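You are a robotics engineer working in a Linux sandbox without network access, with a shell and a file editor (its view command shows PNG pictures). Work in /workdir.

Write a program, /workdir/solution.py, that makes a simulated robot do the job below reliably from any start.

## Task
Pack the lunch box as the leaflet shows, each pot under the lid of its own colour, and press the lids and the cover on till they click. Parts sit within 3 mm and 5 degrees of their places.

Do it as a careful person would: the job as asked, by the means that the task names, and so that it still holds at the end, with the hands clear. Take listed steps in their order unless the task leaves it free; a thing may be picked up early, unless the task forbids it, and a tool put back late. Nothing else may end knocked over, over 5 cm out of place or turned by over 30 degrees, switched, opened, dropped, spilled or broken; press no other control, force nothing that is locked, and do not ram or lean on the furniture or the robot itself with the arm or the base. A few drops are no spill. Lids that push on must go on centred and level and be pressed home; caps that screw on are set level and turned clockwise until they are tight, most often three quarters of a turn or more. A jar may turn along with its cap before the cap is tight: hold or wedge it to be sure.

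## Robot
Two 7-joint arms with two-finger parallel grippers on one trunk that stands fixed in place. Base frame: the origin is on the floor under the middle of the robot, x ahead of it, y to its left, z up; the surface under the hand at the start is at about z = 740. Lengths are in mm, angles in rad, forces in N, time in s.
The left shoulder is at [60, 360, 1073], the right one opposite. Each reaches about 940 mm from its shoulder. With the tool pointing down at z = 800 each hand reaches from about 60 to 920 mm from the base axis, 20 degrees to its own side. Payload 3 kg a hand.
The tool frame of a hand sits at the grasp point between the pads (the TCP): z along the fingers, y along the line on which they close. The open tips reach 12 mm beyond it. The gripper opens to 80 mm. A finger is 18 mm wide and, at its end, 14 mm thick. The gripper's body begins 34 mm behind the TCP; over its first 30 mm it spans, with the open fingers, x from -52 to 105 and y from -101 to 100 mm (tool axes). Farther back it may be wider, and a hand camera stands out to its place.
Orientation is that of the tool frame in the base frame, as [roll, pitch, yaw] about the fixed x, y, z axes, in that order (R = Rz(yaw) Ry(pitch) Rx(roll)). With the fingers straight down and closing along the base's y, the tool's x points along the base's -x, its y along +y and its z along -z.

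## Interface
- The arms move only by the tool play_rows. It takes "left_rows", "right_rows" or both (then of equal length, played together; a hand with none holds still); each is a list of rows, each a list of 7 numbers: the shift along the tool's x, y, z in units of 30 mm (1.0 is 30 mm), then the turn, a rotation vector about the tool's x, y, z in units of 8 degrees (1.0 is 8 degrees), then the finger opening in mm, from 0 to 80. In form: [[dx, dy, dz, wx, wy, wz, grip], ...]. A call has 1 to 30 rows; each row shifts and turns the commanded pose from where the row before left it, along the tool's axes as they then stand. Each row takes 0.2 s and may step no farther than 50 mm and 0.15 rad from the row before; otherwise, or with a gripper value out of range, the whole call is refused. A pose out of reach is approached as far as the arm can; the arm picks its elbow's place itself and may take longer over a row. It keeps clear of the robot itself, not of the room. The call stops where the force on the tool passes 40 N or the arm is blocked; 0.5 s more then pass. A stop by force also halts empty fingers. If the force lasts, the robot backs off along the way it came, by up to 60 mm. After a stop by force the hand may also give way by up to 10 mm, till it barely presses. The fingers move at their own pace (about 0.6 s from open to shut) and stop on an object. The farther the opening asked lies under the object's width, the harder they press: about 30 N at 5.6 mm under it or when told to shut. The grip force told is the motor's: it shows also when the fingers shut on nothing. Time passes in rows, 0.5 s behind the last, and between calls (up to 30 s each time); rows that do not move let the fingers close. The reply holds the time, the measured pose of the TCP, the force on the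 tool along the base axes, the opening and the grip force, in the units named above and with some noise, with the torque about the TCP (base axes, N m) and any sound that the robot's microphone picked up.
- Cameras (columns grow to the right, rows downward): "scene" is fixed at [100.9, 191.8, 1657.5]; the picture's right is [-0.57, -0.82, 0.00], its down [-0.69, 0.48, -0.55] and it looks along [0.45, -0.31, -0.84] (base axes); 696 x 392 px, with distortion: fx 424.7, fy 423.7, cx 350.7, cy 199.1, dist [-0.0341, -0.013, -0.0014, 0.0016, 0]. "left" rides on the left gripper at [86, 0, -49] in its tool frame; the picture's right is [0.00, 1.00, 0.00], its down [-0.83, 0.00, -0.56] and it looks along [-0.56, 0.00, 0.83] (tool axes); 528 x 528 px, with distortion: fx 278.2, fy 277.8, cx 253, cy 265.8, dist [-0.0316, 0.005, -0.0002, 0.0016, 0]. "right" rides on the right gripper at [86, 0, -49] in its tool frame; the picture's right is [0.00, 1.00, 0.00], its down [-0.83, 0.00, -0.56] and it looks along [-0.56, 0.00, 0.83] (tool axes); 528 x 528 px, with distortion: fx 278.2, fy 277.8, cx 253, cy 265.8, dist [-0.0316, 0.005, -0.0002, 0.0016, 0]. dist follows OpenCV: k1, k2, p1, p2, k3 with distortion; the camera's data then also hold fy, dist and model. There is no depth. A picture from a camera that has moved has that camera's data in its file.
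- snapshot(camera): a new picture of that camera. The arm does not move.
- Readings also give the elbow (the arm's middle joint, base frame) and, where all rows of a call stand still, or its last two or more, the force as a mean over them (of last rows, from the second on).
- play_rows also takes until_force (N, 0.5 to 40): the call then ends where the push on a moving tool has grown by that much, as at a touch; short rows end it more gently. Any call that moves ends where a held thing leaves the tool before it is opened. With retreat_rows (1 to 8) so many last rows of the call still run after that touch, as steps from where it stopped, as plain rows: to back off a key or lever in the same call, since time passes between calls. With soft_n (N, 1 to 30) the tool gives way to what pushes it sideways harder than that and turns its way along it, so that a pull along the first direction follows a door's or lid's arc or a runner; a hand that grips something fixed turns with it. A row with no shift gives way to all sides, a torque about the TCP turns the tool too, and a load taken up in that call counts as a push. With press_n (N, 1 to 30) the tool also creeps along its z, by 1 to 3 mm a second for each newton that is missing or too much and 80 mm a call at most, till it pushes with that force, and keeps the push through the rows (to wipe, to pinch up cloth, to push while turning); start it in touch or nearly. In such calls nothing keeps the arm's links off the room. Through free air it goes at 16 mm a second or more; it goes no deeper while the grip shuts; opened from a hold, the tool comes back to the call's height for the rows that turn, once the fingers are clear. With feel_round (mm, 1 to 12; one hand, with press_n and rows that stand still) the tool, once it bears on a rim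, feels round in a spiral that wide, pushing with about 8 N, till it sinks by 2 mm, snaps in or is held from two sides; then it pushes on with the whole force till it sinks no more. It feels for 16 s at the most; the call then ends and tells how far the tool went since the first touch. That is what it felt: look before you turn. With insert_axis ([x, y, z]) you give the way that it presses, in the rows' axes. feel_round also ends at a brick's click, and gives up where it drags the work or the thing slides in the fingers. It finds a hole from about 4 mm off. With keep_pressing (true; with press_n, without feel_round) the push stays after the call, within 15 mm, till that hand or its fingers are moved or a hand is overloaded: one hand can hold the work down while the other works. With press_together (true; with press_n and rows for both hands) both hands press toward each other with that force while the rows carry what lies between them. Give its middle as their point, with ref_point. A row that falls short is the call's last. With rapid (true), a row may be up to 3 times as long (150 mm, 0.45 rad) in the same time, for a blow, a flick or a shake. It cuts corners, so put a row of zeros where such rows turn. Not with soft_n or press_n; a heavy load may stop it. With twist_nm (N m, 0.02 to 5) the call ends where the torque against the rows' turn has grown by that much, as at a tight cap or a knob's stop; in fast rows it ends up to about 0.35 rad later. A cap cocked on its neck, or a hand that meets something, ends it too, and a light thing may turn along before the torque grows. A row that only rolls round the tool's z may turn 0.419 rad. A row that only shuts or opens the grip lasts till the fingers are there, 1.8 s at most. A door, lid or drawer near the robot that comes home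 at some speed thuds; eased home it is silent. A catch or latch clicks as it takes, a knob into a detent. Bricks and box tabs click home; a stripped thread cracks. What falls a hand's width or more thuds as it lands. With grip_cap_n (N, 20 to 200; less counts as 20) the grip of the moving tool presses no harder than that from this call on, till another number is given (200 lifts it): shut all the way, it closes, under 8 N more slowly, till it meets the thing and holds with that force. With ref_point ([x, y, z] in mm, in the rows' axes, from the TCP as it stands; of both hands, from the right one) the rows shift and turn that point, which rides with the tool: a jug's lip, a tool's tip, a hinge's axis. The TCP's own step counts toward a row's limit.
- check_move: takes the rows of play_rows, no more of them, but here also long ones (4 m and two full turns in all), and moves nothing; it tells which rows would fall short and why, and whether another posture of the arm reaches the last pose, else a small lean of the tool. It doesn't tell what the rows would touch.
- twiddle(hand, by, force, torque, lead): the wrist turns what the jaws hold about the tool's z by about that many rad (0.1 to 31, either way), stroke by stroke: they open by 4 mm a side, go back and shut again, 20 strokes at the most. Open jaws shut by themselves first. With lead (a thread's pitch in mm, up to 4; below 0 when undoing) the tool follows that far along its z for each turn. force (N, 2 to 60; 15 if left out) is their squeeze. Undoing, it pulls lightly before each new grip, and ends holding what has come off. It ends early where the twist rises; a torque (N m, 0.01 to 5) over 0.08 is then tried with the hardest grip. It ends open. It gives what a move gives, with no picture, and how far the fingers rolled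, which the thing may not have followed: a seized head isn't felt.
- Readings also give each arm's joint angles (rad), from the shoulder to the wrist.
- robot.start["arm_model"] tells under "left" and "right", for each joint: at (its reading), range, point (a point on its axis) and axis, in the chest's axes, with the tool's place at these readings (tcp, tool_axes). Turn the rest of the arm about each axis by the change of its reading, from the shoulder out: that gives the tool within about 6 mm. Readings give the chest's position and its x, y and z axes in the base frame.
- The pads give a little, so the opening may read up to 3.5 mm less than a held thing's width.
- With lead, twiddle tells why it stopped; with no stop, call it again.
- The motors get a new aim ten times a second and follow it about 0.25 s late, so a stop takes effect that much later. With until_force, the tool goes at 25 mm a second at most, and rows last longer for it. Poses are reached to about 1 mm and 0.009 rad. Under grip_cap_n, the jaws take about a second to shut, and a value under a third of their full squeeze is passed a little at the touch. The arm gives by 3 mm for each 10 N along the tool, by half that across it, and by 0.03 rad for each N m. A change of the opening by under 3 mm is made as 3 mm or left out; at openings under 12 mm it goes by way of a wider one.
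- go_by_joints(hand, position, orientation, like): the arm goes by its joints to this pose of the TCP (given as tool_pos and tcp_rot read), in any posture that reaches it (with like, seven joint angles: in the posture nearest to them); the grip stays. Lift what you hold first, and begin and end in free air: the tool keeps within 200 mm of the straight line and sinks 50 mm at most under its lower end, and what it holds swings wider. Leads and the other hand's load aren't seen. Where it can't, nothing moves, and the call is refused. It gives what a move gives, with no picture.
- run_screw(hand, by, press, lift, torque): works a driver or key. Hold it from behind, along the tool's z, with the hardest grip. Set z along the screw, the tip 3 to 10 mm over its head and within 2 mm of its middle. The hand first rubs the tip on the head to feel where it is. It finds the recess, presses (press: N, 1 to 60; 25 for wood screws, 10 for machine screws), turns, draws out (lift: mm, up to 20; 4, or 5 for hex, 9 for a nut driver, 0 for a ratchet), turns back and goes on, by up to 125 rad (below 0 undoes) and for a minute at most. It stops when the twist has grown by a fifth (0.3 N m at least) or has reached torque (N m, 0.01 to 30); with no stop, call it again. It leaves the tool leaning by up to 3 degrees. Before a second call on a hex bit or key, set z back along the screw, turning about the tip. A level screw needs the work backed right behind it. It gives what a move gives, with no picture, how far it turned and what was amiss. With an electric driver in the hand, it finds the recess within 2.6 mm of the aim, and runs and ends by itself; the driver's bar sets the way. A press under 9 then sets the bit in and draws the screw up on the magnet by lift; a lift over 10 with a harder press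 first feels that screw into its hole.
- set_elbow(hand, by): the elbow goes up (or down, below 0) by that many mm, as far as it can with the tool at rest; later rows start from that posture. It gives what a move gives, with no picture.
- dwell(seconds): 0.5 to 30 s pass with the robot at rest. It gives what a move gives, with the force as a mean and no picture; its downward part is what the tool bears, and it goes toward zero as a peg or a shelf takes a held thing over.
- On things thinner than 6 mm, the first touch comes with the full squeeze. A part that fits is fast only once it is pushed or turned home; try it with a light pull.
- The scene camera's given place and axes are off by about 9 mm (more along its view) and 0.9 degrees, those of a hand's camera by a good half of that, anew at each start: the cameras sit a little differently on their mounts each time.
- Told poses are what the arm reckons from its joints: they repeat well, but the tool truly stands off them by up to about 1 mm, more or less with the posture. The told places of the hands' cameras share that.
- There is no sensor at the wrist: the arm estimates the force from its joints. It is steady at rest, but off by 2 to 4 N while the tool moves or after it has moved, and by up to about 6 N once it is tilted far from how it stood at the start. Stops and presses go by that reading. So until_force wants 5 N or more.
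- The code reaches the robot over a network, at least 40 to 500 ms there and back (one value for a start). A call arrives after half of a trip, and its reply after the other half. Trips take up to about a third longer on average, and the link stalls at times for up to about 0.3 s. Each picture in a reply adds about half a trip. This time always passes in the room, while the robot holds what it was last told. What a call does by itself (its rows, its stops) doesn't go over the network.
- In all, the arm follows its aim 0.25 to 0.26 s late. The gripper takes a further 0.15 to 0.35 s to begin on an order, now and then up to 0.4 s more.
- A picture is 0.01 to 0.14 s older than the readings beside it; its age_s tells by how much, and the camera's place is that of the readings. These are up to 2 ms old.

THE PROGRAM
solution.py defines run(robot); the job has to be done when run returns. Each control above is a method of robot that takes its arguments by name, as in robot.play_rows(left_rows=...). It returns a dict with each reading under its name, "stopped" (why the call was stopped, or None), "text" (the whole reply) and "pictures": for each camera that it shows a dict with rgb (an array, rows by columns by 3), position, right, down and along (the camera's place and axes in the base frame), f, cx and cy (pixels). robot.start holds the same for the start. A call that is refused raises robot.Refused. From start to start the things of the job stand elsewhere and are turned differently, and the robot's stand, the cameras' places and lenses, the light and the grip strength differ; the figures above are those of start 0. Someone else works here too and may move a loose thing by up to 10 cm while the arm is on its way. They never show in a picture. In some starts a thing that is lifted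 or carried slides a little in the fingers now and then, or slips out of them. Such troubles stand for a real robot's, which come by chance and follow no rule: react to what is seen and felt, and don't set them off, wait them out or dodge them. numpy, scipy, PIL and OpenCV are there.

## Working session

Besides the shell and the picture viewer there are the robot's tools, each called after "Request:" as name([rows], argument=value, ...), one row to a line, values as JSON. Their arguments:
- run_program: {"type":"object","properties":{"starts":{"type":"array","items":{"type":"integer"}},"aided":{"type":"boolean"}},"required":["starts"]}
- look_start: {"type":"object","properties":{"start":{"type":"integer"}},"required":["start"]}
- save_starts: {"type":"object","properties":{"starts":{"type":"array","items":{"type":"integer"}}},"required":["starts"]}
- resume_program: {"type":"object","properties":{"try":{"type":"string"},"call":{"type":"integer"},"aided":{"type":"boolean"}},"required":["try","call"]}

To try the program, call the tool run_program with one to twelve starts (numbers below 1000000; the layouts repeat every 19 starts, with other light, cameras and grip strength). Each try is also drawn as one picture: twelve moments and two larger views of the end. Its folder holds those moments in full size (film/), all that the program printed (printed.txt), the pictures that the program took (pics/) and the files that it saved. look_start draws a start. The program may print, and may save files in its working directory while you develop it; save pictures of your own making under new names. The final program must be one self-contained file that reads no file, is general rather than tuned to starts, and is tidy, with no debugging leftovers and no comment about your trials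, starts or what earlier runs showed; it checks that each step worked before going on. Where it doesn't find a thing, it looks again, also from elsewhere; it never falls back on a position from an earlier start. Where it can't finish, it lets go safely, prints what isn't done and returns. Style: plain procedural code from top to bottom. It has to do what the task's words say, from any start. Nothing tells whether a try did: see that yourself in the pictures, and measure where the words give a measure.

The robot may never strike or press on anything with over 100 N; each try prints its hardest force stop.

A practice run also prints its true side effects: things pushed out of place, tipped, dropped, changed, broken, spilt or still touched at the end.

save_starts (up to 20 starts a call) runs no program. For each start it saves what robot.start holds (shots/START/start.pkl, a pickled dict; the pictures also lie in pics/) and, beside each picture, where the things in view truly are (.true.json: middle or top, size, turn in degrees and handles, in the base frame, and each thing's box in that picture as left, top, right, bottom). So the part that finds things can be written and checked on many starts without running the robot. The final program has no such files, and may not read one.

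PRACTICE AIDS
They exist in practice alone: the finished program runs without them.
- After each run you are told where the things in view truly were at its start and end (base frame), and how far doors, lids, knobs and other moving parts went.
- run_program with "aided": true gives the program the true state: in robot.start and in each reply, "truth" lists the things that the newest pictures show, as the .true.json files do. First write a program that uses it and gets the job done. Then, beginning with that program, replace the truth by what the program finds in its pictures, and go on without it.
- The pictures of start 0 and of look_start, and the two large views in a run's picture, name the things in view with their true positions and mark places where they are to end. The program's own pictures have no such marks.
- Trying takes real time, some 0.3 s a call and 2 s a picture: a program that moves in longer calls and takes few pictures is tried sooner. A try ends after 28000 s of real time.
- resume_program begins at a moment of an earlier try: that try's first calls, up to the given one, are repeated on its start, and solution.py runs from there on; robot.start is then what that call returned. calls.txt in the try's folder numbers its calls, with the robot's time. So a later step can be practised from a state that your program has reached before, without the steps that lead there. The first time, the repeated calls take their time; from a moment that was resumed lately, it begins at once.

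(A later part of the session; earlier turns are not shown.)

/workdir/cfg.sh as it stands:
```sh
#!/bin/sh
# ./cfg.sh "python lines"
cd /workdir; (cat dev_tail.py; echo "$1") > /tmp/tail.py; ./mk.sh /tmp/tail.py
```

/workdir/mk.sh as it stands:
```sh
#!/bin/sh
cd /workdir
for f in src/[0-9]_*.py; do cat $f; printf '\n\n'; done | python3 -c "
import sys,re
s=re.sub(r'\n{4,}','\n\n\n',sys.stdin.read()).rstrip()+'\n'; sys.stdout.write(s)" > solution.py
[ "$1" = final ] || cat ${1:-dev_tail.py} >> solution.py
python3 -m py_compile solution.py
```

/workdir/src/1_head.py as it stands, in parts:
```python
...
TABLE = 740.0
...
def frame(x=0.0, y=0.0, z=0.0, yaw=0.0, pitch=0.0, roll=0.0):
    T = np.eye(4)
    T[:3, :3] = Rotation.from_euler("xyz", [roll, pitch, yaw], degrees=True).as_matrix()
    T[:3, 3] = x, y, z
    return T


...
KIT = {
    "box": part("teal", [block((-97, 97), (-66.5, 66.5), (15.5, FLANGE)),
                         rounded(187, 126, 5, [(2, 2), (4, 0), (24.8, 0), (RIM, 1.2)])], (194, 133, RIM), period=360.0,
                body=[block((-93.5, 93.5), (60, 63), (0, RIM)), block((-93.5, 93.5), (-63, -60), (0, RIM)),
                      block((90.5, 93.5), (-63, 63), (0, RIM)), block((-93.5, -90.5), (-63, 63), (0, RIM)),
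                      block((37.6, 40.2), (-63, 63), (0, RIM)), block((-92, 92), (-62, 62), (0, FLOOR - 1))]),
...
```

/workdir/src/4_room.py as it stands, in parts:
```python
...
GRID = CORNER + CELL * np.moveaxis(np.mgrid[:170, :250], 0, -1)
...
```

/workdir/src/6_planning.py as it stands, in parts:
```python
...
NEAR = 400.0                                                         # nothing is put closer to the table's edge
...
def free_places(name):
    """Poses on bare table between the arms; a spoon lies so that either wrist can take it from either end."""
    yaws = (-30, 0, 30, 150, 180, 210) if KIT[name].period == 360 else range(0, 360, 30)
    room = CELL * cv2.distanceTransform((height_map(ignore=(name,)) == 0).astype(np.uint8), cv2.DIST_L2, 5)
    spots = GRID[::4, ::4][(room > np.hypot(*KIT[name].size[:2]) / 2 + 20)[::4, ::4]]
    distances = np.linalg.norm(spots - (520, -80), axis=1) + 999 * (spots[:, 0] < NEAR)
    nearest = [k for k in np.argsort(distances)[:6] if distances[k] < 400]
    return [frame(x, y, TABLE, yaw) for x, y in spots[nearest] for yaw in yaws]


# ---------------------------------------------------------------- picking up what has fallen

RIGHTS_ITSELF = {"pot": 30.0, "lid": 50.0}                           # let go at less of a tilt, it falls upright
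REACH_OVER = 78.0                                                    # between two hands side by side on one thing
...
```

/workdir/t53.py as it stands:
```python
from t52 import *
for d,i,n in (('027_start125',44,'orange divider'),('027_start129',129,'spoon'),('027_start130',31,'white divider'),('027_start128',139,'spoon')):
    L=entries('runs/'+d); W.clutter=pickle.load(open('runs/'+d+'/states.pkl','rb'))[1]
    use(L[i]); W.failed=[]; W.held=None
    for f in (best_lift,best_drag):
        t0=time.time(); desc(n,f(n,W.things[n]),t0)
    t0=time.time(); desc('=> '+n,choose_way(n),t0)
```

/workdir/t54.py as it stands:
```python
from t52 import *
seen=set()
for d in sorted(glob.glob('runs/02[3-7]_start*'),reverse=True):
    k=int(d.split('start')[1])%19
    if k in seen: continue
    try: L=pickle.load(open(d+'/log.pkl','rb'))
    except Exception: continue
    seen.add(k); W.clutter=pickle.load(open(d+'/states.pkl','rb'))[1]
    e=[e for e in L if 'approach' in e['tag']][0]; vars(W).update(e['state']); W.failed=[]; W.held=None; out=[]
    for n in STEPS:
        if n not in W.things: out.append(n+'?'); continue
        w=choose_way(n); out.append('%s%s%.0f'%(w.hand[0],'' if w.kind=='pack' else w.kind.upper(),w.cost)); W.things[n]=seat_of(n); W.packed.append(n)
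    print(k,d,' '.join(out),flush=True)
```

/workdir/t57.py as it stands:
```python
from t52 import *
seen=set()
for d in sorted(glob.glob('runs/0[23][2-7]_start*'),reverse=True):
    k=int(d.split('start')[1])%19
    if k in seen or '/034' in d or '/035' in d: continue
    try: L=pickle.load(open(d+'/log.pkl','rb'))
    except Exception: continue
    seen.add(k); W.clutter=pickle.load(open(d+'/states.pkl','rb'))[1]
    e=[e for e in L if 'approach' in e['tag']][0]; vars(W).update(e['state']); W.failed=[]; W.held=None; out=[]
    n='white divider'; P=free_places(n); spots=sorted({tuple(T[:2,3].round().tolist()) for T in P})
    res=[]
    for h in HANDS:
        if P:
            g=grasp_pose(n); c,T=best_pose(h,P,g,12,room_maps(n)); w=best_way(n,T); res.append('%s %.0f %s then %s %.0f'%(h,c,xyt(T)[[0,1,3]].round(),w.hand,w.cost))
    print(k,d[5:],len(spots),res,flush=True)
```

```bash
cd /workdir && cp -r src src_v8 && python3 - <<'E'
import re
p='src/6_planning.py'; s=open(p).read()
old=s[s.index("    spots = GRID[::4, ::4][(room"):s.index("\n\n# ---------------------------------------------------------------- picking up")]
new='''    spare = (room - np.hypot(*KIT[name].size[:2]) / 2)[::4, ::4]
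    spots = GRID[::4, ::4][spare > 0]
    costs = np.linalg.norm(spots - (520, -80), axis=1) + 999 * (spots[:, 0] < NEAR)
    best = [k for k in np.argsort(costs + 15 * np.maximum(0, 20 - spare[spare > 0])) if costs[k] < 400][:6]
    return [frame(x, y, TABLE, yaw) for x, y in spots[best] for yaw in yaws]
'''
s=s.replace(old,new); open(p,'w').write(s)
E
./mk.sh && cat t52.py | head -30; time python3 t57.py
```

```text
from off import *
def desc(name,w,t0):
    print(name,w.kind,w.hand,'cost %.0f'%w.cost,'w %.1f'%w.width, None if w.grasp is None else ('tool',xyt(w.start@w.grasp).round(),'x %.0f slant %.0f/%.0f'%(w.grasp[0,3],slant(w.grasp),slant(w.start@w.grasp)), 'tip z %.1f'%(apply(w.start@w.grasp,(0,0,TIP))[2]-TABLE)),'PASS' if w.second is not None else '', (w.goal-w.start)[:2,3] if w.kind=='drag' else '','%.1fs'%(time.time()-t0),flush=True)
if __name__=='__main__':
  for d,i,n in (('026_start113',73,'white divider'),('026_start119',94,'orange divider'),('026_start120',114,'spoon'),('026_start122',104,'ice pack')):
    L=entries('runs/'+d); W.clutter=pickle.load(open('runs/'+d+'/states.pkl','rb'))[1]
    use(L[i]); W.failed=[]; W.held=None
    for f in (best_lift,best_scoop,best_drag):
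        t0=time.time(); desc(n,f(n,W.things[n]),t0)
    t0=time.time(); desc('=> '+n,choose_way(n),t0)
5 033_start157 6 ['right 0 [414. -10.  90.] then right 0', 'left 0 [414. -10. -90.] then right 0']
3 033_start155 5 ['right 0 [ 606. -298.   60.] then right 1', 'left 0 [438. 302. -30.] then left 2']
1 033_start153 6 ['right 0 [486.  14.  90.] then right 1', 'left 0 [462. -10. -90.] then right 1']
0 033_start152 6 ['right 0 [438.  86.  90.] then right 1', 'left 0 [414.  86. -90.] then right 1']
18 033_start151 6 ['right 0 [414. 158.  90.] then right 0', 'left 0 [630.  86. -60.] then right 1']
16 033_start149 6 ['right 0 [414. -10.  90.] then right 0', 'left 0 [414.  14. -90.] then right 0']
12 033_start145 6 ['right 0 [462. 230.  90.] then right 0', 'left 0 [462. 230. -60.] then right 0']
11 033_start144 6 ['right 0 [510.  86.  90.] then right 0', 'left 0 [486. 134. -60.] then right 0']
10 033_start143 6 ['right 0 [558. 134.  90.] then right 1', 'left 0 [558. 134. -60.] then right 1']
9 033_start142 6 ['right 0 [438.  62.  90.] then right 1', 'left 0 [414.  62. -90.] then right 1']
8 033_start141 6 ['right 0 [438.  14.  90.] then right 1', 'left 0 [438.  14. -90.] then right 1']
7 033_start140 6 ['right 0 [ 414. -274.   60.] then right 1', 'left 0 [ 414. -274. -120.] then right 1']
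6 032_start139 6 ['right 0 [414.  14.  90.] then right 0', 'left 0 [414.  14. -90.] then right 0']
4 032_start137 6 ['right 0 [414. 158.  90.] then right 1', 'left 0 [414. 230. -60.] then right 1']
2 032_start135 6 ['right 0 [414. -10.  90.] then right 0', 'left 0 [462. -34. -90.] then right 0']
17 027_start131 6 ['right 0 [414. 134.  90.] then right 0', 'left 0 [414. 206. -60.] then right 1']
15 027_start129 6 ['right 0 [462. -82.  90.] then right 0', 'left 0 [486. -82. -90.] then right 0']
14 027_start128 6 ['right 0 [414. -34.  90.] then right 1', 'left 0 [414. -34. -90.] then right 1']
13 027_start127 6 ['right 0 [ 414. -394.   30.] then right 1', 'left 0 [462. 254. -60.] then right 1']
real	0m2.849s
user	0m2.124s
sys	0m0.779s
```

```bash
cd /workdir && (time python3 t54.py) 2>&1 | tail -25 | cut -c1-260; python3 t53.py 2>&1 | tail -12 | cut -c1-200; python3 lint.py; cat dev_tail.py | head -120
```

```text
17 runs/027_start131 r7 r1 r0 r0 r0 r0 r0 r2 r0 r2 r7 r2 r1
16 runs/027_start130 r7 r1 r0 r0 r0 r0 r3 r1 r0 lFERRY32 r7 rDRAG25 r1
15 runs/027_start129 r7 r1 r0 r0 l6 r0 r0 r15 r2 r0 r67 r2 r1
14 runs/027_start128 r7 r1 l1 r1 r0 l3 l4 rFERRY49 lFERRY44 r2 rFERRY94 r1 r3
13 runs/027_start127 r7 r1 lFERRY31 r0 r1 r0 l4 rFERRY30 r0 r0 r0 r6 r1
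12 runs/027_start126 r7 r1 r0 r0 r0 r0 lFERRY58 r4 l2 l3 r67 r1 r1
11 runs/027_start125 r6 r1 r0 r0 r0 r0 l4 l3 r3 r0 rFERRY34 r6 r1
10 runs/027_start124 r7 r1 r0 r0 r0 r2 r0 lFERRY20 r0 lFERRY44 r9 r2 r1
9 runs/026_start123 r7 r1 r0 r0 r2 lFERRY50 l3 l2 r0 r0 r1 r3 r1
8 runs/026_start122 r7 r0 r1 r0 r0 l1 r0 r9 r1 l4 r20 r9 r1
7 runs/026_start121 r7 r1 r1 r0 r4 r0 lFERRY17 lFERRY32 lFERRY44 r0 r0 r1 r1
6 runs/026_start120 r6 r1 l1 r0 r0 r0 l1 r3 r1 l24 r1 rFERRY41 r1
5 runs/026_start119 r6 r7 l1 r1 rFERRY30 r0 l1 l7 r0 lFERRY52 r67 r1 r0
4 runs/026_start118 r7 r1 r0 l4 r0 r0 l1 lFERRY43 l1 r0 r67 rFERRY19 r1
3 runs/026_start117 r7 r0 r0 r0 r0 l2 l4 l2 r0 lDRAG115 r0 r18 r1
2 runs/026_start116 r7 r1 r1 r0 r0 r1 lFERRY32 l7 l1 r4 r1 r2 r1
1 runs/026_start115 r7 r0 r0 r2 r2 r2 r0 lFERRY16 r2 lFERRY161 r6 r1 r1
0 runs/026_start114 r7 r1 r0 r4 r1 r0 r0 r0 r0 lFERRY32 r1 r7 r1
18 runs/026_start113 r7 r1 r0 r0 l5 r0 r2 r2 lFERRY199 r0 r1 r2 r1

real	0m34.667s
user	0m33.537s
sys	0m1.138s
orange divider ferry right cost 710 w 32.0 ('tool', array([ 644., -192.,  752.,    4.]), 'x -48 slant 90/0', 'tip z -0.3') PASS  0.0s
orange divider drag right cost 250 w 0.0 ('tool', array([ 684., -190.,  756.,   60.]), 'x -8 slant 90/0', 'tip z 4.0')  [-79.84  -5.09] 0.6s
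=> orange divider drag right cost 250 w 0.0 ('tool', array([ 684., -190.,  756.,   60.]), 'x -8 slant 90/0', 'tip z 4.0')  [-79.84  -5.09] 0.6s
spoon pack right cost 373 w 12.0 ('tool', array([ 645., -337.,  758.,   -4.]), 'x -3 slant 0/0', 'tip z 6.5')   0.3s
spoon drag right cost 104 w 0.0 ('tool', array([ 640., -337.,  764.,   75.]), 'x -8 slant 0/0', 'tip z 12.0')  [-79.8   5.6] 4.2s
=> spoon drag right cost 104 w 0.0 ('tool', array([ 640., -337.,  764.,   75.]), 'x -8 slant 0/0', 'tip z 12.0')  [-79.8   5.6] 4.8s
white divider ferry right cost 77 w 4.0 ('tool', array([ 739., -331.,  777.,    0.]), 'x 52 slant 0/0', 'tip z 25.0')   0.2s
white divider drag right cost 89 w 0.0 ('tool', array([ 680., -336.,  784.,   45.]), 'x -7 slant 0/0', 'tip z 32.0')  [-34.48 -20.28] 2.8s
=> white divider ferry right cost 77 w 4.0 ('tool', array([ 739., -331.,  777.,    0.]), 'x 52 slant 0/0', 'tip z 25.0')   0.2s
spoon ferry right cost 396 w 12.0 ('tool', array([ 526., -369.,  759.,   86.]), 'x -39 slant 90/24', 'tip z 8.2')   0.0s
spoon drag right cost 174 w 0.0 ('tool', array([ 525., -349.,  768.,   45.]), 'x -19 slant 66/0', 'tip z 16.1')  [-0.74 39.99] 0.8s
=> spoon scoop right cost 203 w 15.8 ('tool', array([ 522., -368.,  754.,   85.]), 'x -38 slant 66/0', 'tip z 2.1')   0.1s
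unused ['run']
long []


# ================================================================ development logging
import pickle, sys, time, copy, traceback
np.set_printoptions(precision=2, suppress=True, linewidth=200)
DEV = open('dev.txt', 'w')
def dev(*a): print(*a, file=DEV, flush=True)
LOG = []; TRUTH = {}; STATES = {}; PENDING = []; CONFIG = dict(drops=lambda rng: [], last='cover', go_on=True)
TN = {'box': 'lunch box', 'cover': 'lunch box cover', 'spoon': 'picnic spoon'}
def state():
    return copy.deepcopy({k: v for k, v in vars(W).items() if k not in ('robot', 'reply', 'clutter')})
def tpose(name):
    t = TRUTH.get(TN.get(name, name))
    if t is None: return None
    return frame(*t['centre'][:2], t['centre'][2], t['yaw'] + (90 if name in ('ice pack', 'spoon') else 0))
def ttilt(name): return TRUTH.get(TN.get(name, name), {}).get('tilt', 0)
def terr(name, T):
    t = tpose(name)
    return 'err None' if t is None else 'err %s tilt %.0f/%.0f' % ((apply(T, (0, 0, KIT[name].size[2] / 2)) - t[:3, 3]).round(1), tilt(T), ttilt(name))
def xyt(T): return np.r_[T[:3, 3], heading(T)]
def callers():
    return '>'.join(reversed([f.name for f in traceback.extract_stack()[-9:-2][::-1] if f.name not in ('play', 'run', '_run', 'snapshot', '<module>', '<genexpr>', 'wrapped', '<dictcomp>', '_run_module_as_main', '_run_code', 'main')][:3]))
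class Spy:
    def __init__(s, robot):
        s.r = robot; s.n = 0; s.start = robot.start; s.Refused = robot.Refused
        s.rng = np.random.default_rng(int(robot.start['pictures']['scene']['rgb'].sum()) if 'scene' in robot.start['pictures'] else 0)
    def play_rows(s, **k):
        if s.n > CONFIG.get('limit', 1400) and not getattr(s, 'over', 0): s.over = 1; CONFIG['go_on'] = False; raise Trouble('too long')
        h = 'left' if 'left_rows' in k else 'right'; rows = k[h + '_rows']; drop = False
        if W.held and W.held.name in PENDING and callers().startswith('sight_seat>travel') and sum(np.hypot(*r[:2]) for r in rows) > 1.5:
            PENDING.remove(W.held.name); i = int(s.rng.integers(0, 3) if CONFIG.get('early') else s.rng.integers(max(0, len(rows) - 9), max(1, len(rows) - 2))); drop = True
            k[h + '_rows'] = rows[:i] + [r[:6] + [min(80.0, W.held.width + 25)] for r in (rows[i:] + [[0.0] * 7] * 3)[:3]]
            dev('DROP', W.held.name, i, len(rows))
        r = s.r.play_rows(**k); s.n += 1
        if drop: r = dict(r, stopped='the held thing left the tool')
        extra = [l[:130] for l in r['text'].split('\n') if not l.startswith(('left_', 'right_', 't:', 'chest', 'truth')) and 'allow a turn' not in l and not l.startswith('stops so')]
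        dev(f"  [{s.n}] {callers()} {h[0]} n={len(k[h+'_rows'])} pos {np.array(r[h+'_tool_pos'])} F {np.array(r[h+'_force'])} w {r[h+'_gripper_width']} {r[h+'_gripper_force']} q {np.array(r[h+'_joint angles'][:3])}", *extra)
        if 'left the tool' in str(r['stopped']) and not drop: dev('SLIP', W.held and W.held.name)
        STATES[s.n] = state()
        return r
    def go_by_joints(s, **k):
        h = k['hand']; before = W.reply[h + '_joint angles']; t = W.reply['t']
        try: r = s.r.go_by_joints(**k); s.n += 1
        except s.Refused as e: dev('REFUSED', e); raise
        dev(f"  [{s.n}] JOINTS {callers()} {h} {np.array(before)} -> {np.array(r[h + '_joint angles'])} {r[h + '_tool_pos']} {r['t'] - t:.1f}s {r['stopped']}")
        return r
    def snapshot(s, **k):
        r = s.r.snapshot(**k); s.n += 1; h = k['camera']
        for t in r.get('truth') or []: TRUTH[t['name']] = t
        LOG.append(dict(hand=h, n=s.n, tag=callers(), picture=r['pictures'][h], tool=measured(h), width=opening(h), truth=r.get('truth'), state=state()))
        dev(f"  [{s.n}] PIC {len(LOG)-1} {callers()}")
        return r
_spot, _approach, _check, _run, _search, _pack, _hand_over = spot, approach, check_hold, run, search, pack, hand_over
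def spot(view, name):
    old = W.things[name]; ok = _spot(view, name); T = W.things[name]
    dev('SPOT', name, ok, '%.2f/%d' % support([view], name, T), 'change', xyt(inverse(old) @ T).round(1), terr(name, T))
    return ok
def check_hold(view):
    old = W.held.pose; _check(view); T = view.tool @ W.held.pose
    dev('HOLD', W.held.name, xyt(inverse(old) @ W.held.pose).round(1), '%.2f/%d' % support([view], W.held.name, T), terr(W.held.name, T))
def approach(name, way):
    dev('TAKE', name, way.hand, way.kind, 'cost %.0f slant %.0f/%.0f w %.0f' % (way.cost, slant(way.grasp), slant(way.start @ way.grasp), way.width), xyt(way.start).round(), 'PASS' if way.second is not None else '')
    return _approach(name, way)
def search(name):
    t0 = time.process_time(); n = len(LOG)
    try: _search(name)
    except Trouble: dev('NOT FOUND', name, n, TRUTH.get(TN.get(name, name), {}).get('centre'), ttilt(name)); raise
    T = W.things[name]
    dev('FOUND', name, 'pics %d-%d' % (n, len(LOG) - 1), xyt(T).round(), terr(name, T), 'in box' if in_box(T) else '', '%.0fs' % (time.process_time() - t0))
def hand_over(second):
    giver = W.held.hand; _hand_over(second); dev('HANDED', W.held.hand != giver)
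def pack(name):
    if STEPS.index(name) > STEPS.index(CONFIG['last']): return
    try:
        if name in FLIPS and name not in W.packed: flip(name, FLIPS.pop(name))
        if name in LEANS and name not in W.packed: LEANS.remove(name); lean_it(name)
        _pack(name)
    except Trouble as t:
        dev('TROUBLE', t)
        if not CONFIG['go_on'] or W.held: raise
FLIPS = {}; LEANS = []
def lean_it(name):
    W.failed = []; rng = W.robot.rng
    try:
        for _ in range(4):
            way = choose_way(name)
            if way.kind != 'pack' or way.second is not None: deliver(name); continue
            if take(name, way): break
        else: return
        rise(way.hand, 24, step=4); grasp = inverse(W.held.pose); maps = room_maps(name); L, B, _ = KIT[name].size
        for _ in range(200):
            base = 'rack' if 'rack' in W.things and rng.random() < (0.5 if KIT[name].rest else 0.2) else 'box'
            a, b = np.array(KIT[base].size[:2]) / 2; k = rng.integers(4)
            if k % 2: a, b = b, a
            yaw = rng.choice([90 + rng.normal() * 10, rng.uniform(0, 180)]) + 180 * rng.integers(2)
            half = abs(np.cos(np.radians(yaw))) * L / 2 + abs(np.sin(np.radians(yaw))) * B / 2
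            T = W.things[base] @ frame(yaw=90 * k) @ frame(a + max(half, 12) * rng.uniform(0.1, 0.7), b * rng.uniform(-1, 1), 0, yaw)
            T = at_height(T, TABLE + 20)
            T = shifted(T, dz=max(0, 4 - clearance(way.hand, T @ grasp, maps[0])))
            if T[2, 3] < TABLE + 58 and T[0, 3] > 420 and awkwardness(way.hand, T @ grasp, 0, maps) < 6: break
        else: return set_aside()
        travel(way.hand, T @ grasp); held = W.held; note_release(); set_grip(held.hand, held.width + 25); rise(held.hand, 60)
        dev('DROP lean', name, base)
    except Slipped: rise(W.hand, 40)
    search(name)
_shows, _press, _insert = shows, press, insert
def shows(view, name):
    ok = _shows(view, name); T = W.things[name]
    dev('PLACED', name, ok, (inverse(seat_of(name)) @ T)[:2, 3], '%.2f/%d' % support([view], name, T, 2.5)); return ok
def press(hand, forces):
    ok = _press(hand, forces); dev('PRESSED', ok, round(measured(hand)[2, 3] - TIP - TABLE, 1)); return ok
def insert(name):
    n = W.robot.n; ok = _insert(name); dev('INSERTED', name, ok, W.robot.n - n, 'calls'); return ok
def flip(name, roll):
    W.failed = []
    try:
        for _ in range(4):
            way = choose_way(name)
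            if way.kind != 'pack': deliver(name); continue
            if roll == 90:
```

```bash
cd /workdir && ./cfg.sh "CONFIG.update(go_on=False, limit=1100, early=True, drops=lambda rng: [str(rng.choice(STEPS[:2]))] if rng.random() < 0.6 else [])" && tail -5 solution.py
```

```text
    except Exception:
        dev(traceback.format_exc()); raise
    finally:
        pickle.dump(LOG, open('log.pkl', 'wb')); pickle.dump((STATES, getattr(W, 'clutter', None)), open('states.pkl', 'wb'))
CONFIG.update(go_on=False, limit=1100, early=True, drops=lambda rng: [str(rng.choice(STEPS[:2]))] if rng.random() < 0.6 else [])
```

Request:
run_program(starts=[158,159,160,161,162,163,164,165,166,167,168,169], aided=true)

```text
start 158: the program ran to its end; ended at 1208 s after 551 calls; force stops 0; side effects: none; picture: runs/036_start158/film.png
truly, at the start (base frame, mm): lunch box middle [630.0, -30.0, 753.0], turned -90.0 degrees; white divider middle [486.0, -237.0, 760.0], turned -94.0 degrees; orange divider middle [528.0, -240.0, 760.0], turned -94.0 degrees; red pot middle [713.0, 133.0, 761.0], turned 7.0 degrees; yellow pot middle [495.0, 181.0, 761.0], turned -84.0 degrees; green pot middle [442.0, -101.0, 761.0], turned -15.0 degrees; blue pot middle [508.0, 64.0, 761.0], turned -140.0 degrees; ice pack middle [327.0, -214.0, 757.0], turned -118.0 degrees; picnic spoon middle [457.0, -380.0, 746.0], turned -72.0 degrees; red lid middle [582.0, 227.0, 746.0], turned 7.0 degrees; yellow lid middle [761.0, -55.0, 746.0], turned -42.0 degrees; green lid middle [607.0, 129.0, 746.0], turned 22.0 degrees; blue lid middle [833.0, 289.0, 746.0], turned 175.0 degrees; lunch box cover middle [685.0, -261.0, 768.0], turned -78.0 degrees; slotted block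 middle [507.0, -239.0, 746.0], turned -94.0 degrees; crank grip middle [650.0, 333.0, 758.0], turned -90.0 degrees
truly, at the end (base frame, mm): lunch box middle [631.0, -30.0, 753.0], turned -90.0 degrees; white divider middle [631.0, -3.0, 760.0], turned -90.0 degrees; orange divider middle [632.0, -3.0, 760.0], turned 180.0 degrees; red pot middle [663.0, 30.0, 765.0], turned 19.0 degrees; yellow pot middle [661.0, -37.0, 765.0], turned -135.0 degrees; green pot middle [600.0, 30.0, 765.0], turned -51.0 degrees; blue pot middle [600.0, -36.0, 765.0], turned 180.0 degrees; ice pack middle [630.0, -95.0, 761.0], turned -90.0 degrees; red lid middle [663.0, 30.0, 783.0], turned 23.0 degrees; yellow lid middle [661.0, -37.0, 783.0], turned -4.0 degrees; green lid middle [600.0, 30.0, 783.0], turned -20.0 degrees; blue lid middle [600.0, -36.0, 783.0], turned 159.0 degrees; lunch box cover middle [631.0, -30.0, 787.0], turned -90.0 degrees; napkin middle [423.0, -549.0, 759.0], its own corners [[512.0, -509.0, 741.0], [508.0, -607.0, 744.0], [405.0, -642.0, 741.0], [366.0, -438.0, 743.0]], 25% lying open; grinding cone middle [530.0, 385.0, 753.0], turned -90.0 degrees; dome nut middle [592.0, 385.0, 751.0], turned -90.0 degrees

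start 159: the program ran to its end; ended at 1154 s after 638 calls; force stops 0; side effects: none; picture: runs/036_start159/film.png
truly, at the start (base frame, mm): lunch box middle [694.0, -88.0, 753.0], turned 174.0 degrees; white divider middle [570.0, -330.0, 760.0], turned -75.0 degrees; orange divider middle [611.0, -320.0, 760.0], turned -75.0 degrees; red pot middle [545.0, -74.0, 761.0], turned 3.0 degrees; yellow pot middle [432.0, 122.0, 761.0], turned -50.0 degrees; green pot middle [613.0, 177.0, 761.0], turned 71.0 degrees; blue pot middle [403.0, -56.0, 761.0], turned 129.0 degrees; ice pack middle [590.0, -463.0, 757.0], turned -67.0 degrees; picnic spoon middle [479.0, -187.0, 746.0], turned -130.0 degrees; red lid middle [731.0, 72.0, 746.0], turned -157.0 degrees; yellow lid middle [850.0, 165.0, 746.0], turned 12.0 degrees; green lid middle [826.0, 62.0, 746.0], turned 55.0 degrees; blue lid middle [581.0, 59.0, 746.0], turned -43.0 degrees; lunch box cover middle [764.0, -304.0, 768.0], turned -90.0 degrees; slotted block middle [591.0, -325.0, 746.0], turned -75.0 degrees; crank grip middle [700.0, 233.0, 758.0], turned -90.0 degrees
truly, at the end (base frame, mm): lunch box middle [696.0, -87.0, 753.0], turned 174.0 degrees; orange divider middle [722.0, -90.0, 760.0], turned -96.0 degrees; red pot middle [753.0, -124.0, 765.0], turned -37.0 degrees; yellow pot middle [687.0, -118.0, 765.0], turned -116.0 degrees; ice pack middle [630.0, -82.0, 761.0], turned -6.0 degrees; picnic spoon middle [630.0, -82.0, 779.0], turned 175.0 degrees; red lid middle [753.0, -124.0, 783.0], turned 121.0 degrees; yellow lid middle [687.0, -118.0, 783.0], turned -70.0 degrees; green lid middle [759.0, -62.0, 783.0], turned -86.0 degrees; blue lid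 middle [693.0, -56.0, 783.0], turned -93.0 degrees; lunch box cover middle [696.0, -87.0, 787.0], turned 174.0 degrees; napkin middle [473.0, -649.0, 759.0], its own corners [[562.0, -609.0, 741.0], [558.0, -707.0, 744.0], [455.0, -742.0, 741.0], [416.0, -538.0, 743.0]], 25% lying open; thumb nut middle [580.0, 410.0, 746.0], turned -90.0 degrees; thumb nut middle [580.0, 352.0, 746.0], turned -90.0 degrees; bearing bush middle [637.0, 410.0, 749.0], turned -90.0 degrees; copper spacer middle [637.0, 352.0, 744.0], turned -90.0 degrees

start 160: the program ran to its end; ended at 898 s after 527 calls; force stops 0; side effects: none; picture: runs/036_start160/film.png
truly, at the start (base frame, mm): lunch box middle [568.0, -135.0, 753.0], turned 165.0 degrees; white divider middle [491.0, -364.0, 760.0], turned -101.0 degrees; orange divider middle [532.0, -372.0, 760.0], turned -101.0 degrees; red pot middle [568.0, 147.0, 761.0], turned -84.0 degrees; yellow pot middle [678.0, 6.0, 761.0], turned -124.0 degrees; green pot middle [478.0, 130.0, 761.0], turned 64.0 degrees; blue pot middle [679.0, 161.0, 761.0], turned -156.0 degrees; ice pack middle [752.0, -177.0, 757.0], turned 17.0 degrees; picnic spoon middle [606.0, -371.0, 746.0], turned -175.0 degrees; red lid middle [563.0, 22.0, 746.0], turned 162.0 degrees; yellow lid middle [767.0, -54.0, 746.0], turned 22.0 degrees; green lid middle [334.0, -19.0, 746.0], turned -177.0 degrees; blue lid middle [806.0, 159.0, 746.0], turned 38.0 degrees; lunch box cover middle [732.0, -358.0, 768.0], turned -90.0 degrees; crank grip middle [650.0, 233.0, 758.0], turned -90.0 degrees; dome nut middle [592.0, 285.0, 751.0], turned -90.0 degrees
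truly, at the end (base frame, mm): lunch box middle [569.0, -134.0, 753.0], turned 165.0 degrees; white divider middle [595.0, -141.0, 760.0], turned 165.0 degrees; orange divider middle [595.0, -141.0, 760.0], turned -105.0 degrees; red pot middle [618.0, -179.0, 765.0], turned -180.0 degrees; yellow pot middle [554.0, -162.0, 765.0], turned -169.0 degrees; green pot middle [633.0, -120.0, 765.0], turned 5.0 degrees; blue pot middle [572.0, -103.0, 765.0], turned -161.0 degrees; ice pack middle [505.0, -118.0, 761.0], turned -15.0 degrees; picnic spoon middle [505.0, -117.0, 779.0], turned 165.0 degrees; red lid middle [618.0, -179.0, 783.0], turned 109.0 degrees; yellow lid middle [554.0, -162.0, 783.0], turned 18.0 degrees; green lid middle [633.0, -120.0, 783.0], turned 84.0 degrees; blue lid middle [572.0, -103.0, 783.0], turned 21.0 degrees; lunch box cover middle [569.0, -134.0, 787.0], turned 165.0 degrees; napkin middle [423.0, -649.0, 759.0], its own corners [[512.0, -609.0, 741.0], [508.0, -707.0, 744.0], [405.0, -742.0, 741.0], [366.0, -538.0, 743.0]], 25% lying open; thumb nut middle [530.0, 410.0, 746.0], turned -90.0 degrees

start 161: the program ran to its end; ended at 1229 s after 637 calls; force stops 0; side effects: none; picture: runs/036_start161/film.png
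truly, at the start (base frame, mm): lunch box middle [662.0, -89.0, 753.0], turned 8.0 degrees; white divider middle [439.0, -267.0, 760.0], turned -80.0 degrees; orange divider middle [481.0, -260.0, 760.0], turned -80.0 degrees; red pot middle [557.0, 164.0, 761.0], turned -53.0 degrees; yellow pot middle [453.0, -56.0, 761.0], turned 150.0 degrees; green pot middle [672.0, 77.0, 761.0], turned 24.0 degrees; blue pot middle [897.0, 203.0, 761.0], turned -173.0 degrees; ice pack middle [464.0, -137.0, 757.0], turned 91.0 degrees; picnic spoon middle [395.0, -417.0, 746.0], turned -4.0 degrees; red lid middle [760.0, 118.0, 746.0], turned -108.0 degrees; yellow lid middle [768.0, 216.0, 746.0], turned 15.0 degrees; green lid middle [342.0, -62.0, 746.0], turned 65.0 degrees; blue lid middle [572.0, 73.0, 746.0], turned 170.0 degrees; lunch box cover middle [683.0, -350.0, 768.0], turned -167.0 degrees; crank grip middle [650.0, 283.0, 758.0], turned -90.0 degrees; slotted block middle [460.0, -263.0, 746.0], turned -80.0 degrees
truly, at the end (base frame, mm): lunch box middle [663.0, -89.0, 753.0], turned 8.0 degrees; white divider middle [637.0, -93.0, 760.0], turned -172.0 degrees; orange divider middle [637.0, -94.0, 760.0], turned -82.0 degrees; yellow pot middle [665.0, -58.0, 765.0], turned 117.0 degrees; green pot middle [608.0, -129.0, 765.0], turned -5.0 degrees; blue pot middle [673.0, -120.0, 765.0], turned 94.0 degrees; ice pack middle [730.0, -81.0, 761.0], turned -172.0 degrees; picnic spoon middle [728.0, -81.0, 779.0], turned 8.0 degrees; red lid middle [600.0, -66.0, 783.0], turned 172.0 degrees; yellow lid middle [665.0, -58.0, 783.0], turned 112.0 degrees; blue lid middle [673.0, -120.0, 783.0], turned 134.0 degrees; lunch box cover middle [663.0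, -89.0, 787.0], turned -172.0 degrees; napkin middle [423.0, -599.0, 759.0], its own corners [[512.0, -559.0, 741.0], [508.0, -657.0, 744.0], [405.0, -692.0, 741.0], [366.0, -488.0, 743.0]], 25% lying open; thumb nut middle [530.0, 460.0, 746.0], turned -90.0 degrees; thumb nut middle [530.0, 402.0, 746.0], turned -90.0 degrees; bearing bush middle [587.0, 460.0, 749.0], turned -90.0 degrees

start 162: the program ran to its end; ended at 945 s after 526 calls; force stops 0; side effects: none; picture: runs/036_start162/film.png
truly, at the start (base frame, mm): lunch box middle [677.0, -212.0, 753.0], turned -8.0 degrees; white divider middle [513.0, -430.0, 760.0], turned -81.0 degrees; orange divider middle [554.0, -423.0, 760.0], turned -81.0 degrees; red pot middle [536.0, 21.0, 761.0], turned 91.0 degrees; yellow pot middle [342.0, 55.0, 761.0], turned -135.0 degrees; green pot middle [443.0, 19.0, 761.0], turned 97.0 degrees; blue pot middle [718.0, 34.0, 761.0], turned -147.0 degrees; ice pack middle [394.0, -442.0, 757.0], turned 24.0 degrees; picnic spoon middle [456.0, -288.0, 746.0], turned -136.0 degrees; red lid middle [472.0, -133.0, 746.0], turned -25.0 degrees; yellow lid middle [732.0, 135.0, 746.0], turned 73.0 degrees; green lid middle [589.0, -65.0, 746.0], turned 62.0 degrees; blue lid middle [856.0, 82.0, 746.0], turned 135.0 degrees; lunch box cover middle [699.0, -465.0, 768.0], turned -117.0 degrees; crank grip middle [650.0, 183.0, 758.0], turned -90.0 degrees; grinding ring middle [670.0, 260.0, 754.0], turned -90.0 degrees
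truly, at the end (base frame, mm): lunch box middle [678.0, -212.0, 753.0], turned -8.0 degrees; white divider middle [651.0, -208.0, 760.0], turned 172.0 degrees; orange divider middle [652.0, -208.0, 760.0], turned -98.0 degrees; red pot middle [623.0, -173.0, 765.0], turned 55.0 degrees; yellow pot middle [688.0, -182.0, 765.0], turned 159.0 degrees; green pot middle [615.0, -234.0, 765.0], turned 44.0 degrees; blue pot middle [679.0, -243.0, 765.0], turned 169.0 degrees; ice pack middle [742.0, -221.0, 761.0], turned -8.0 degrees; picnic spoon middle [742.0, -222.0, 779.0], turned -9.0 degrees; red lid middle [623.0, -173.0, 783.0], turned -62.0 degrees; yellow lid middle [688.0, -182.0, 783.0], turned -141.0 degrees; green lid middle [615.0, -234.0, 783.0], turned 24.0 degrees; blue lid middle [679.0, -243.0, 783.0], turned 40.0 degrees; lunch box cover middle [678.0, -212.0, 787.0], turned 172.0 degrees; napkin middle [423.0, -699.0, 759.0], its own corners [[512.0, -659.0, 741.0], [508.0, -757.0, 744.0], [405.0, -792.0, 741.0], [366.0, -588.0, 743.0]], 25% lying open; slotted block middle [533.0, -426.0, 746.0], turned -81.0 degrees

start 163: the program ran to its end; ended at 958 s after 507 calls; force stops 0; side effects: none; picture: runs/036_start163/film.png
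truly, at the start (base frame, mm): lunch box middle [630.0, -80.0, 753.0], turned -90.0 degrees; white divider middle [495.0, -285.0, 760.0], turned -104.0 degrees; orange divider middle [535.0, -295.0, 760.0], turned -104.0 degrees; red pot middle [371.0, -142.0, 761.0], turned 49.0 degrees; yellow pot middle [459.0, -21.0, 761.0], turned -13.0 degrees; green pot middle [465.0, -107.0, 761.0], turned -142.0 degrees; blue pot middle [633.0, 80.0, 761.0], turned 127.0 degrees; ice pack middle [613.0, -273.0, 757.0], turned 9.0 degrees; picnic spoon middle [526.0, -414.0, 746.0], turned 104.0 degrees; red lid middle [798.0, 230.0, 746.0], turned -142.0 degrees; yellow lid middle [589.0, 200.0, 746.0], turned -25.0 degrees; green lid middle [757.0, -68.0, 746.0], turned 43.0 degrees; blue lid middle [350.0, 179.0, 746.0], turned 55.0 degrees; lunch box cover middle [732.0, -308.0, 768.0], turned -90.0 degrees; slotted block middle [515.0, -290.0, 746.0], turned -104.0 degrees; grinding cone middle [530.0, 335.0, 753.0], turned -90.0 degrees
truly, at the end (base frame, mm): lunch box middle [631.0, -80.0, 753.0], turned -90.0 degrees; white divider middle [632.0, -53.0, 760.0], turned -90.0 degrees; orange divider middle [632.0, -53.0, 760.0], turned 180.0 degrees; red pot middle [663.0, -20.0, 765.0], turned 11.0 degrees; yellow pot middle [663.0, -86.0, 765.0], turned -55.0 degrees; green pot middle [599.0, -21.0, 765.0], turned -171.0 degrees; blue pot middle [599.0, -87.0, 765.0], turned 92.0 degrees; ice pack middle [632.0, -145.0, 761.0], turned -90.0 degrees; picnic spoon middle [632.0, -146.0, 779.0], turned -90.0 degrees; red lid middle [663.0, -20.0, 783.0], turned 105.0 degrees; green lid middle [599.0, -21.0, 783.0], turned 78.0 degrees; lunch box cover middle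 [631.0, -80.0, 787.0], turned -90.0 degrees; napkin middle [423.0, -599.0, 759.0], its own corners [[512.0, -559.0, 741.0], [508.0, -657.0, 744.0], [405.0, -692.0, 741.0], [366.0, -488.0, 743.0]], 25% lying open; thumb nut middle [530.0, 460.0, 746.0], turned -90.0 degrees; thumb nut middle [530.0, 402.0, 746.0], turned -90.0 degrees; bearing bush middle [587.0, 460.0, 749.0], turned -90.0 degrees

start 164: the program ran to its end; ended at 827 s after 493 calls; force stops 0; side effects: none; picture: runs/036_start164/film.png
truly, at the start (base frame, mm): lunch box middle [614.0, -50.0, 753.0], turned -83.0 degrees; white divider middle [505.0, -277.0, 760.0], turned -90.0 degrees; orange divider middle [547.0, -277.0, 760.0], turned -90.0 degrees; red pot middle [446.0, 9.0, 761.0], turned -24.0 degrees; yellow pot middle [394.0, 94.0, 761.0], turned 56.0 degrees; green pot middle [453.0, -144.0, 761.0], turned -7.0 degrees; blue pot middle [555.0, 147.0, 761.0], turned 97.0 degrees; ice pack middle [623.0, -302.0, 757.0], turned -1.0 degrees; picnic spoon middle [589.0, -435.0, 746.0], turned 18.0 degrees; red lid middle [894.0, 192.0, 746.0], turned 5.0 degrees; yellow lid middle [756.0, -3.0, 746.0], turned 135.0 degrees; green lid middle [679.0, 135.0, 746.0], turned 6.0 degrees; blue lid middle [765.0, 121.0, 746.0], turned 100.0 degrees; lunch box cover middle [734.0, -304.0, 768.0], turned -90.0 degrees; grinding cone middle [530.0, 335.0, 753.0], turned -90.0 degrees; dome nut middle [592.0, 335.0, 751.0], turned -90.0 degrees
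truly, at the end (base frame, mm): lunch box middle [615.0, -50.0, 753.0], turned -83.0 degrees; white divider middle [612.0, -23.0, 760.0], turned -83.0 degrees; orange divider middle [612.0, -24.0, 760.0], turned -173.0 degrees; yellow pot middle [646.0, -52.0, 765.0], turned 1.0 degrees; green pot middle [577.0, 5.0, 765.0], turned -23.0 degrees; blue pot middle [584.0, -61.0, 765.0], turned 61.0 degrees; ice pack middle [624.0, -116.0, 761.0], turned -83.0 degrees; picnic spoon middle [624.0, -115.0, 779.0], turned -83.0 degrees; red lid middle [638.0, 13.0, 783.0], turned 1.0 degrees; yellow lid middle [646.0, -52.0, 783.0], turned 155.0 degrees; green lid middle [577.0, 5.0, 783.0], turned 115.0 degrees; blue lid middle [584.0, -61.0, 783.0], turned 18.0 degrees; lunch box cover middle [615.0, -50.0, 787.0], turned -83.0 degrees; napkin middle [423.0, -599.0, 759.0], its own corners [[512.0, -559.0, 741.0], [508.0, -657.0, 744.0], [405.0, -692.0, 741.0], [366.0, -488.0, 743.0]], 25% lying open; thumb nut middle [530.0, 460.0, 746.0], turned -90.0 degrees; thumb nut middle [530.0, 402.0, 746.0], turned -90.0 degrees

start 165: the program ran to its end; ended at 1044 s after 538 calls; force stops 0; side effects: none; picture: runs/036_start165/film.png
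truly, at the start (base frame, mm): lunch box middle [684.0, -193.0, 753.0], turned 5.0 degrees; white divider middle [544.0, -405.0, 760.0], turned -75.0 degrees; orange divider middle [584.0, -395.0, 760.0], turned -75.0 degrees; red pot middle [817.0, 55.0, 761.0], turned -71.0 degrees; yellow pot middle [435.0, -16.0, 761.0], turned 95.0 degrees; green pot middle [474.0, -219.0, 761.0], turned 112.0 degrees; blue pot middle [482.0, -119.0, 761.0], turned 121.0 degrees; ice pack middle [388.0, -221.0, 757.0], turned 167.0 degrees; picnic spoon middle [556.0, -525.0, 746.0], turned -74.0 degrees; red lid middle [692.0, 110.0, 746.0], turned -66.0 degrees; yellow lid middle [800.0, -58.0, 746.0], turned 1.0 degrees; green lid middle [501.0, 128.0, 746.0], turned -27.0 degrees; blue lid middle [600.0, 4.0, 746.0], turned 166.0 degrees; lunch box cover middle [757.0, -391.0, 768.0], turned -94.0 degrees; grinding cone middle [580.0, 235.0, 753.0], turned -90.0 degrees; dome nut middle [642.0, 235.0, 751.0], turned -90.0 degrees
truly, at the end (base frame, mm): lunch box middle [686.0, -193.0, 753.0], turned 5.0 degrees; white divider middle [659.0, -195.0, 760.0], turned -175.0 degrees; orange divider middle [660.0, -195.0, 760.0], turned -85.0 degrees; red pot middle [624.0, -167.0, 765.0], turned -146.0 degrees; yellow pot middle [689.0, -162.0, 765.0], turned 74.0 degrees; green pot middle [630.0, -228.0, 765.0], turned 138.0 degrees; blue pot middle [694.0, -224.0, 765.0], turned 105.0 degrees; ice pack middle [752.0, -188.0, 761.0], turned -175.0 degrees; picnic spoon middle [751.0, -188.0, 779.0], turned 4.0 degrees; red lid middle [624.0, -167.0, 783.0], turned -134.0 degrees; yellow lid middle [689.0, -162.0, 783.0], turned 46.0 degrees; green lid middle [630.0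, -228.0, 783.0], turned -66.0 degrees; blue lid middle [694.0, -224.0, 783.0], turned 130.0 degrees; lunch box cover middle [686.0, -193.0, 787.0], turned -175.0 degrees; napkin middle [473.0, -699.0, 759.0], its own corners [[562.0, -659.0, 741.0], [558.0, -757.0, 744.0], [455.0, -792.0, 741.0], [416.0, -588.0, 743.0]], 25% lying open; slotted block middle [564.0, -400.0, 746.0], turned -75.0 degrees

start 166: the program ran to its end; ended at 906 s after 462 calls; force stops 0; side effects: none; picture: runs/036_start166/film.png
truly, at the start (base frame, mm): lunch box middle [612.0, -124.0, 753.0], turned 18.0 degrees; white divider middle [560.0, -357.0, 760.0], turned -80.0 degrees; orange divider middle [601.0, -349.0, 760.0], turned -80.0 degrees; red pot middle [719.0, 69.0, 761.0], turned -94.0 degrees; yellow pot middle [634.0, 115.0, 761.0], turned -41.0 degrees; green pot middle [522.0, 16.0, 761.0], turned -169.0 degrees; blue pot middle [640.0, 203.0, 761.0], turned -52.0 degrees; ice pack middle [723.0, -303.0, 757.0], turned -1.0 degrees; picnic spoon middle [691.0, -429.0, 746.0], turned -12.0 degrees; red lid middle [803.0, 125.0, 746.0], turned 176.0 degrees; yellow lid middle [844.0, -56.0, 746.0], turned -123.0 degrees; green lid middle [839.0, 28.0, 746.0], turned 179.0 degrees; blue lid middle [794.0, -155.0, 746.0], turned -36.0 degrees; lunch box cover middle [832.0, -358.0, 768.0], turned -90.0 degrees; slotted block middle [580.0, -353.0, 746.0], turned -80.0 degrees; grinding cone middle [630.0, 285.0, 753.0], turned -90.0 degrees
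truly, at the end (base frame, mm): lunch box middle [613.0, -124.0, 753.0], turned 18.0 degrees; white divider middle [588.0, -132.0, 760.0], turned -162.0 degrees; orange divider middle [588.0, -132.0, 760.0], turned -72.0 degrees; red pot middle [547.0, -112.0, 765.0], turned -142.0 degrees; green pot middle [565.0, -172.0, 765.0], turned 165.0 degrees; blue pot middle [629.0, -152.0, 765.0], turned -108.0 degrees; ice pack middle [674.0, -105.0, 761.0], turned 18.0 degrees; picnic spoon middle [675.0, -106.0, 779.0], turned 18.0 degrees; red lid middle [547.0, -112.0, 783.0], turned 121.0 degrees; yellow lid middle [609.0, -94.0, 783.0], turned 170.0 degrees; green lid middle [565.0, -172.0, 783.0], turned 95.0 degrees; blue lid middle [629.0, -152.0, 783.0], turned -33.0 degrees; lunch box cover middle [613.0, -124.0, 787.0], turned -162.0 degrees; napkin middle [523.0, -649.0, 759.0], its own corners [[612.0, -609.0, 741.0], [608.0, -707.0, 744.0], [505.0, -742.0, 741.0], [466.0, -538.0, 743.0]], 25% lying open; thumb nut middle [630.0, 410.0, 746.0], turned -90.0 degrees; slotted block middle [580.0, -353.0, 746.0], turned -80.0 degrees

start 167: the program ran to its end; ended at 1635 s after 870 calls; force stops 0; side effects: none; picture: runs/036_start167/film.png
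truly, at the start (base frame, mm): lunch box middle [630.0, -230.0, 753.0], turned -90.0 degrees; white divider middle [462.0, -412.0, 760.0], turned -112.0 degrees; orange divider middle [501.0, -428.0, 760.0], turned -112.0 degrees; red pot middle [661.0, 21.0, 761.0], turned 78.0 degrees; yellow pot middle [330.0, -68.0, 761.0], turned -107.0 degrees; green pot middle [761.0, 34.0, 761.0], turned -53.0 degrees; blue pot middle [492.0, -242.0, 761.0], turned -165.0 degrees; ice pack middle [622.0, -466.0, 757.0], turned -2.0 degrees; picnic spoon middle [535.0, -593.0, 746.0], turned -178.0 degrees; red lid middle [465.0, 52.0, 746.0], turned -49.0 degrees; yellow lid middle [749.0, -291.0, 746.0], turned -72.0 degrees; green lid middle [772.0, -187.0, 746.0], turned 61.0 degrees; blue lid middle [572.0, 53.0, 746.0], turned -55.0 degrees; lunch box cover middle [736.0, -451.0, 768.0], turned -86.0 degrees; grinding cone middle [530.0, 185.0, 753.0], turned -90.0 degrees; dome nut middle [592.0, 185.0, 751.0], turned -90.0 degrees
truly, at the end (base frame, mm): lunch box middle [633.0, -226.0, 753.0], turned -91.0 degrees; white divider middle [634.0, -199.0, 760.0], turned -90.0 degrees; orange divider middle [633.0, -199.0, 760.0], turned 180.0 degrees; red pot middle [666.0, -166.0, 765.0], turned 42.0 degrees; yellow pot middle [665.0, -232.0, 765.0], turned -155.0 degrees; green pot middle [602.0, -166.0, 765.0], turned -125.0 degrees; blue pot middle [602.0, -233.0, 765.0], turned 179.0 degrees; ice pack middle [633.0, -291.0, 761.0], turned -90.0 degrees; picnic spoon middle [633.0, -291.0, 779.0], turned -90.0 degrees; red lid middle [666.0, -166.0, 783.0], turned -96.0 degrees; yellow lid middle [665.0, -232.0, 783.0], turned -39.0 degrees; green lid middle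 [602.0, -166.0, 783.0], turned 91.0 degrees; blue lid middle [602.0, -233.0, 783.0], turned -95.0 degrees; lunch box cover middle [633.0, -226.0, 787.0], turned -91.0 degrees; napkin middle [423.0, -749.0, 759.0], its own corners [[512.0, -709.0, 741.0], [508.0, -807.0, 744.0], [405.0, -842.0, 741.0], [366.0, -638.0, 743.0]], 25% lying open; slotted block middle [492.0, -459.0, 746.0], turned -125.0 degrees

start 168: the program ran to its end; ended at 786 s after 433 calls; force stops 0; side effects: none; picture: runs/036_start168/film.png
truly, at the start (base frame, mm): lunch box middle [630.0, -230.0, 753.0], turned -90.0 degrees; white divider middle [487.0, -438.0, 760.0], turned -86.0 degrees; orange divider middle [529.0, -435.0, 760.0], turned -86.0 degrees; red pot middle [372.0, -148.0, 761.0], turned 153.0 degrees; yellow pot middle [640.0, -47.0, 761.0], turned 26.0 degrees; green pot middle [465.0, -277.0, 761.0], turned -11.0 degrees; blue pot middle [480.0, -167.0, 761.0], turned 46.0 degrees; ice pack middle [612.0, -454.0, 757.0], turned 7.0 degrees; picnic spoon middle [395.0, -576.0, 746.0], turned -70.0 degrees; red lid middle [699.0, 60.0, 746.0], turned -33.0 degrees; yellow lid middle [750.0, -267.0, 746.0], turned -163.0 degrees; green lid middle [533.0, 9.0, 746.0], turned -167.0 degrees; blue lid middle [812.0, 46.0, 746.0], turned -57.0 degrees; lunch box cover middle [732.0, -458.0, 768.0], turned -90.0 degrees; slotted block middle [508.0, -437.0, 746.0], turned -86.0 degrees; grinding cone middle [530.0, 185.0, 753.0], turned -90.0 degrees
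truly, at the end (base frame, mm): lunch box middle [631.0, -230.0, 753.0], turned -90.0 degrees; white divider middle [631.0, -203.0, 760.0], turned -90.0 degrees; orange divider middle [631.0, -203.0, 760.0], turned 180.0 degrees; red pot middle [661.0, -171.0, 765.0], turned 125.0 degrees; yellow pot middle [661.0, -237.0, 765.0], turned 0.0 degrees; green pot middle [599.0, -171.0, 765.0], turned -26.0 degrees; blue pot middle [599.0, -236.0, 765.0], turned 18.0 degrees; ice pack middle [630.0, -295.0, 761.0], turned -90.0 degrees; picnic spoon middle [630.0, -295.0, 779.0], turned -90.0 degrees; red lid middle [661.0, -171.0, 783.0], turned -64.0 degrees; yellow lid middle [661.0, -237.0, 783.0], turned -119.0 degrees; green lid middle [599.0, -171.0, 783.0], turned 160.0 degrees; blue lid middle [599.0, -236.0, 783.0], turned -154.0 degrees; lunch box cover middle [631.0, -230.0, 787.0], turned -90.0 degrees; napkin middle [423.0, -749.0, 759.0], its own corners [[512.0, -709.0, 741.0], [508.0, -807.0, 744.0], [405.0, -842.0, 741.0], [366.0, -638.0, 743.0]], 25% lying open; slotted block middle [508.0, -437.0, 746.0], turned -86.0 degrees

start 169: the program ran to its end; ended at 862 s after 536 calls; force stops 0; side effects: none; picture: runs/036_start169/film.png
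truly, at the start (base frame, mm): lunch box middle [686.0, -180.0, 753.0], turned -76.0 degrees; white divider middle [477.0, -362.0, 760.0], turned -87.0 degrees; orange divider middle [519.0, -359.0, 760.0], turned -87.0 degrees; red pot middle [428.0, -117.0, 761.0], turned -77.0 degrees; yellow pot middle [517.0, -123.0, 761.0], turned 179.0 degrees; green pot middle [532.0, 94.0, 761.0], turned -95.0 degrees; blue pot middle [459.0, 10.0, 761.0], turned 124.0 degrees; ice pack middle [604.0, -375.0, 757.0], turned -2.0 degrees; picnic spoon middle [495.0, -490.0, 746.0], turned 79.0 degrees; red lid middle [573.0, 2.0, 746.0], turned 13.0 degrees; yellow lid middle [733.0, -12.0, 746.0], turned -81.0 degrees; green lid middle [489.0, -230.0, 746.0], turned -139.0 degrees; blue lid middle [656.0, 94.0, 746.0], turned 62.0 degrees; lunch box cover middle [737.0, -409.0, 768.0], turned -84.0 degrees; crank grip middle [650.0, 183.0, 758.0], turned -90.0 degrees; dome nut middle [592.0, 235.0, 751.0], turned -90.0 degrees
truly, at the end (base frame, mm): lunch box middle [687.0, -180.0, 753.0], turned -76.0 degrees; white divider middle [681.0, -154.0, 760.0], turned -76.0 degrees; orange divider middle [681.0, -154.0, 760.0], turned -166.0 degrees; red pot middle [702.0, -115.0, 765.0], turned -73.0 degrees; yellow pot middle [719.0, -179.0, 765.0], turned 167.0 degrees; green pot middle [644.0, -129.0, 765.0], turned -128.0 degrees; blue pot middle [658.0, -193.0, 765.0], turned 98.0 degrees; ice pack middle [703.0, -243.0, 761.0], turned -76.0 degrees; picnic spoon middle [704.0, -243.0, 779.0], turned -76.0 degrees; red lid middle [702.0, -115.0, 783.0], turned -18.0 degrees; yellow lid middle [719.0, -179.0, 783.0], turned -89.0 degrees; green lid middle [644.0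, -129.0, 783.0], turned -139.0 degrees; blue lid middle [658.0, -193.0, 783.0], turned 30.0 degrees; lunch box cover middle [687.0, -180.0, 787.0], turned -76.0 degrees; napkin middle [423.0, -699.0, 759.0], its own corners [[512.0, -659.0, 741.0], [508.0, -757.0, 744.0], [405.0, -792.0, 741.0], [366.0, -588.0, 743.0]], 25% lying open; thumb nut middle [530.0, 360.0, 746.0], turned -90.0 degrees
```

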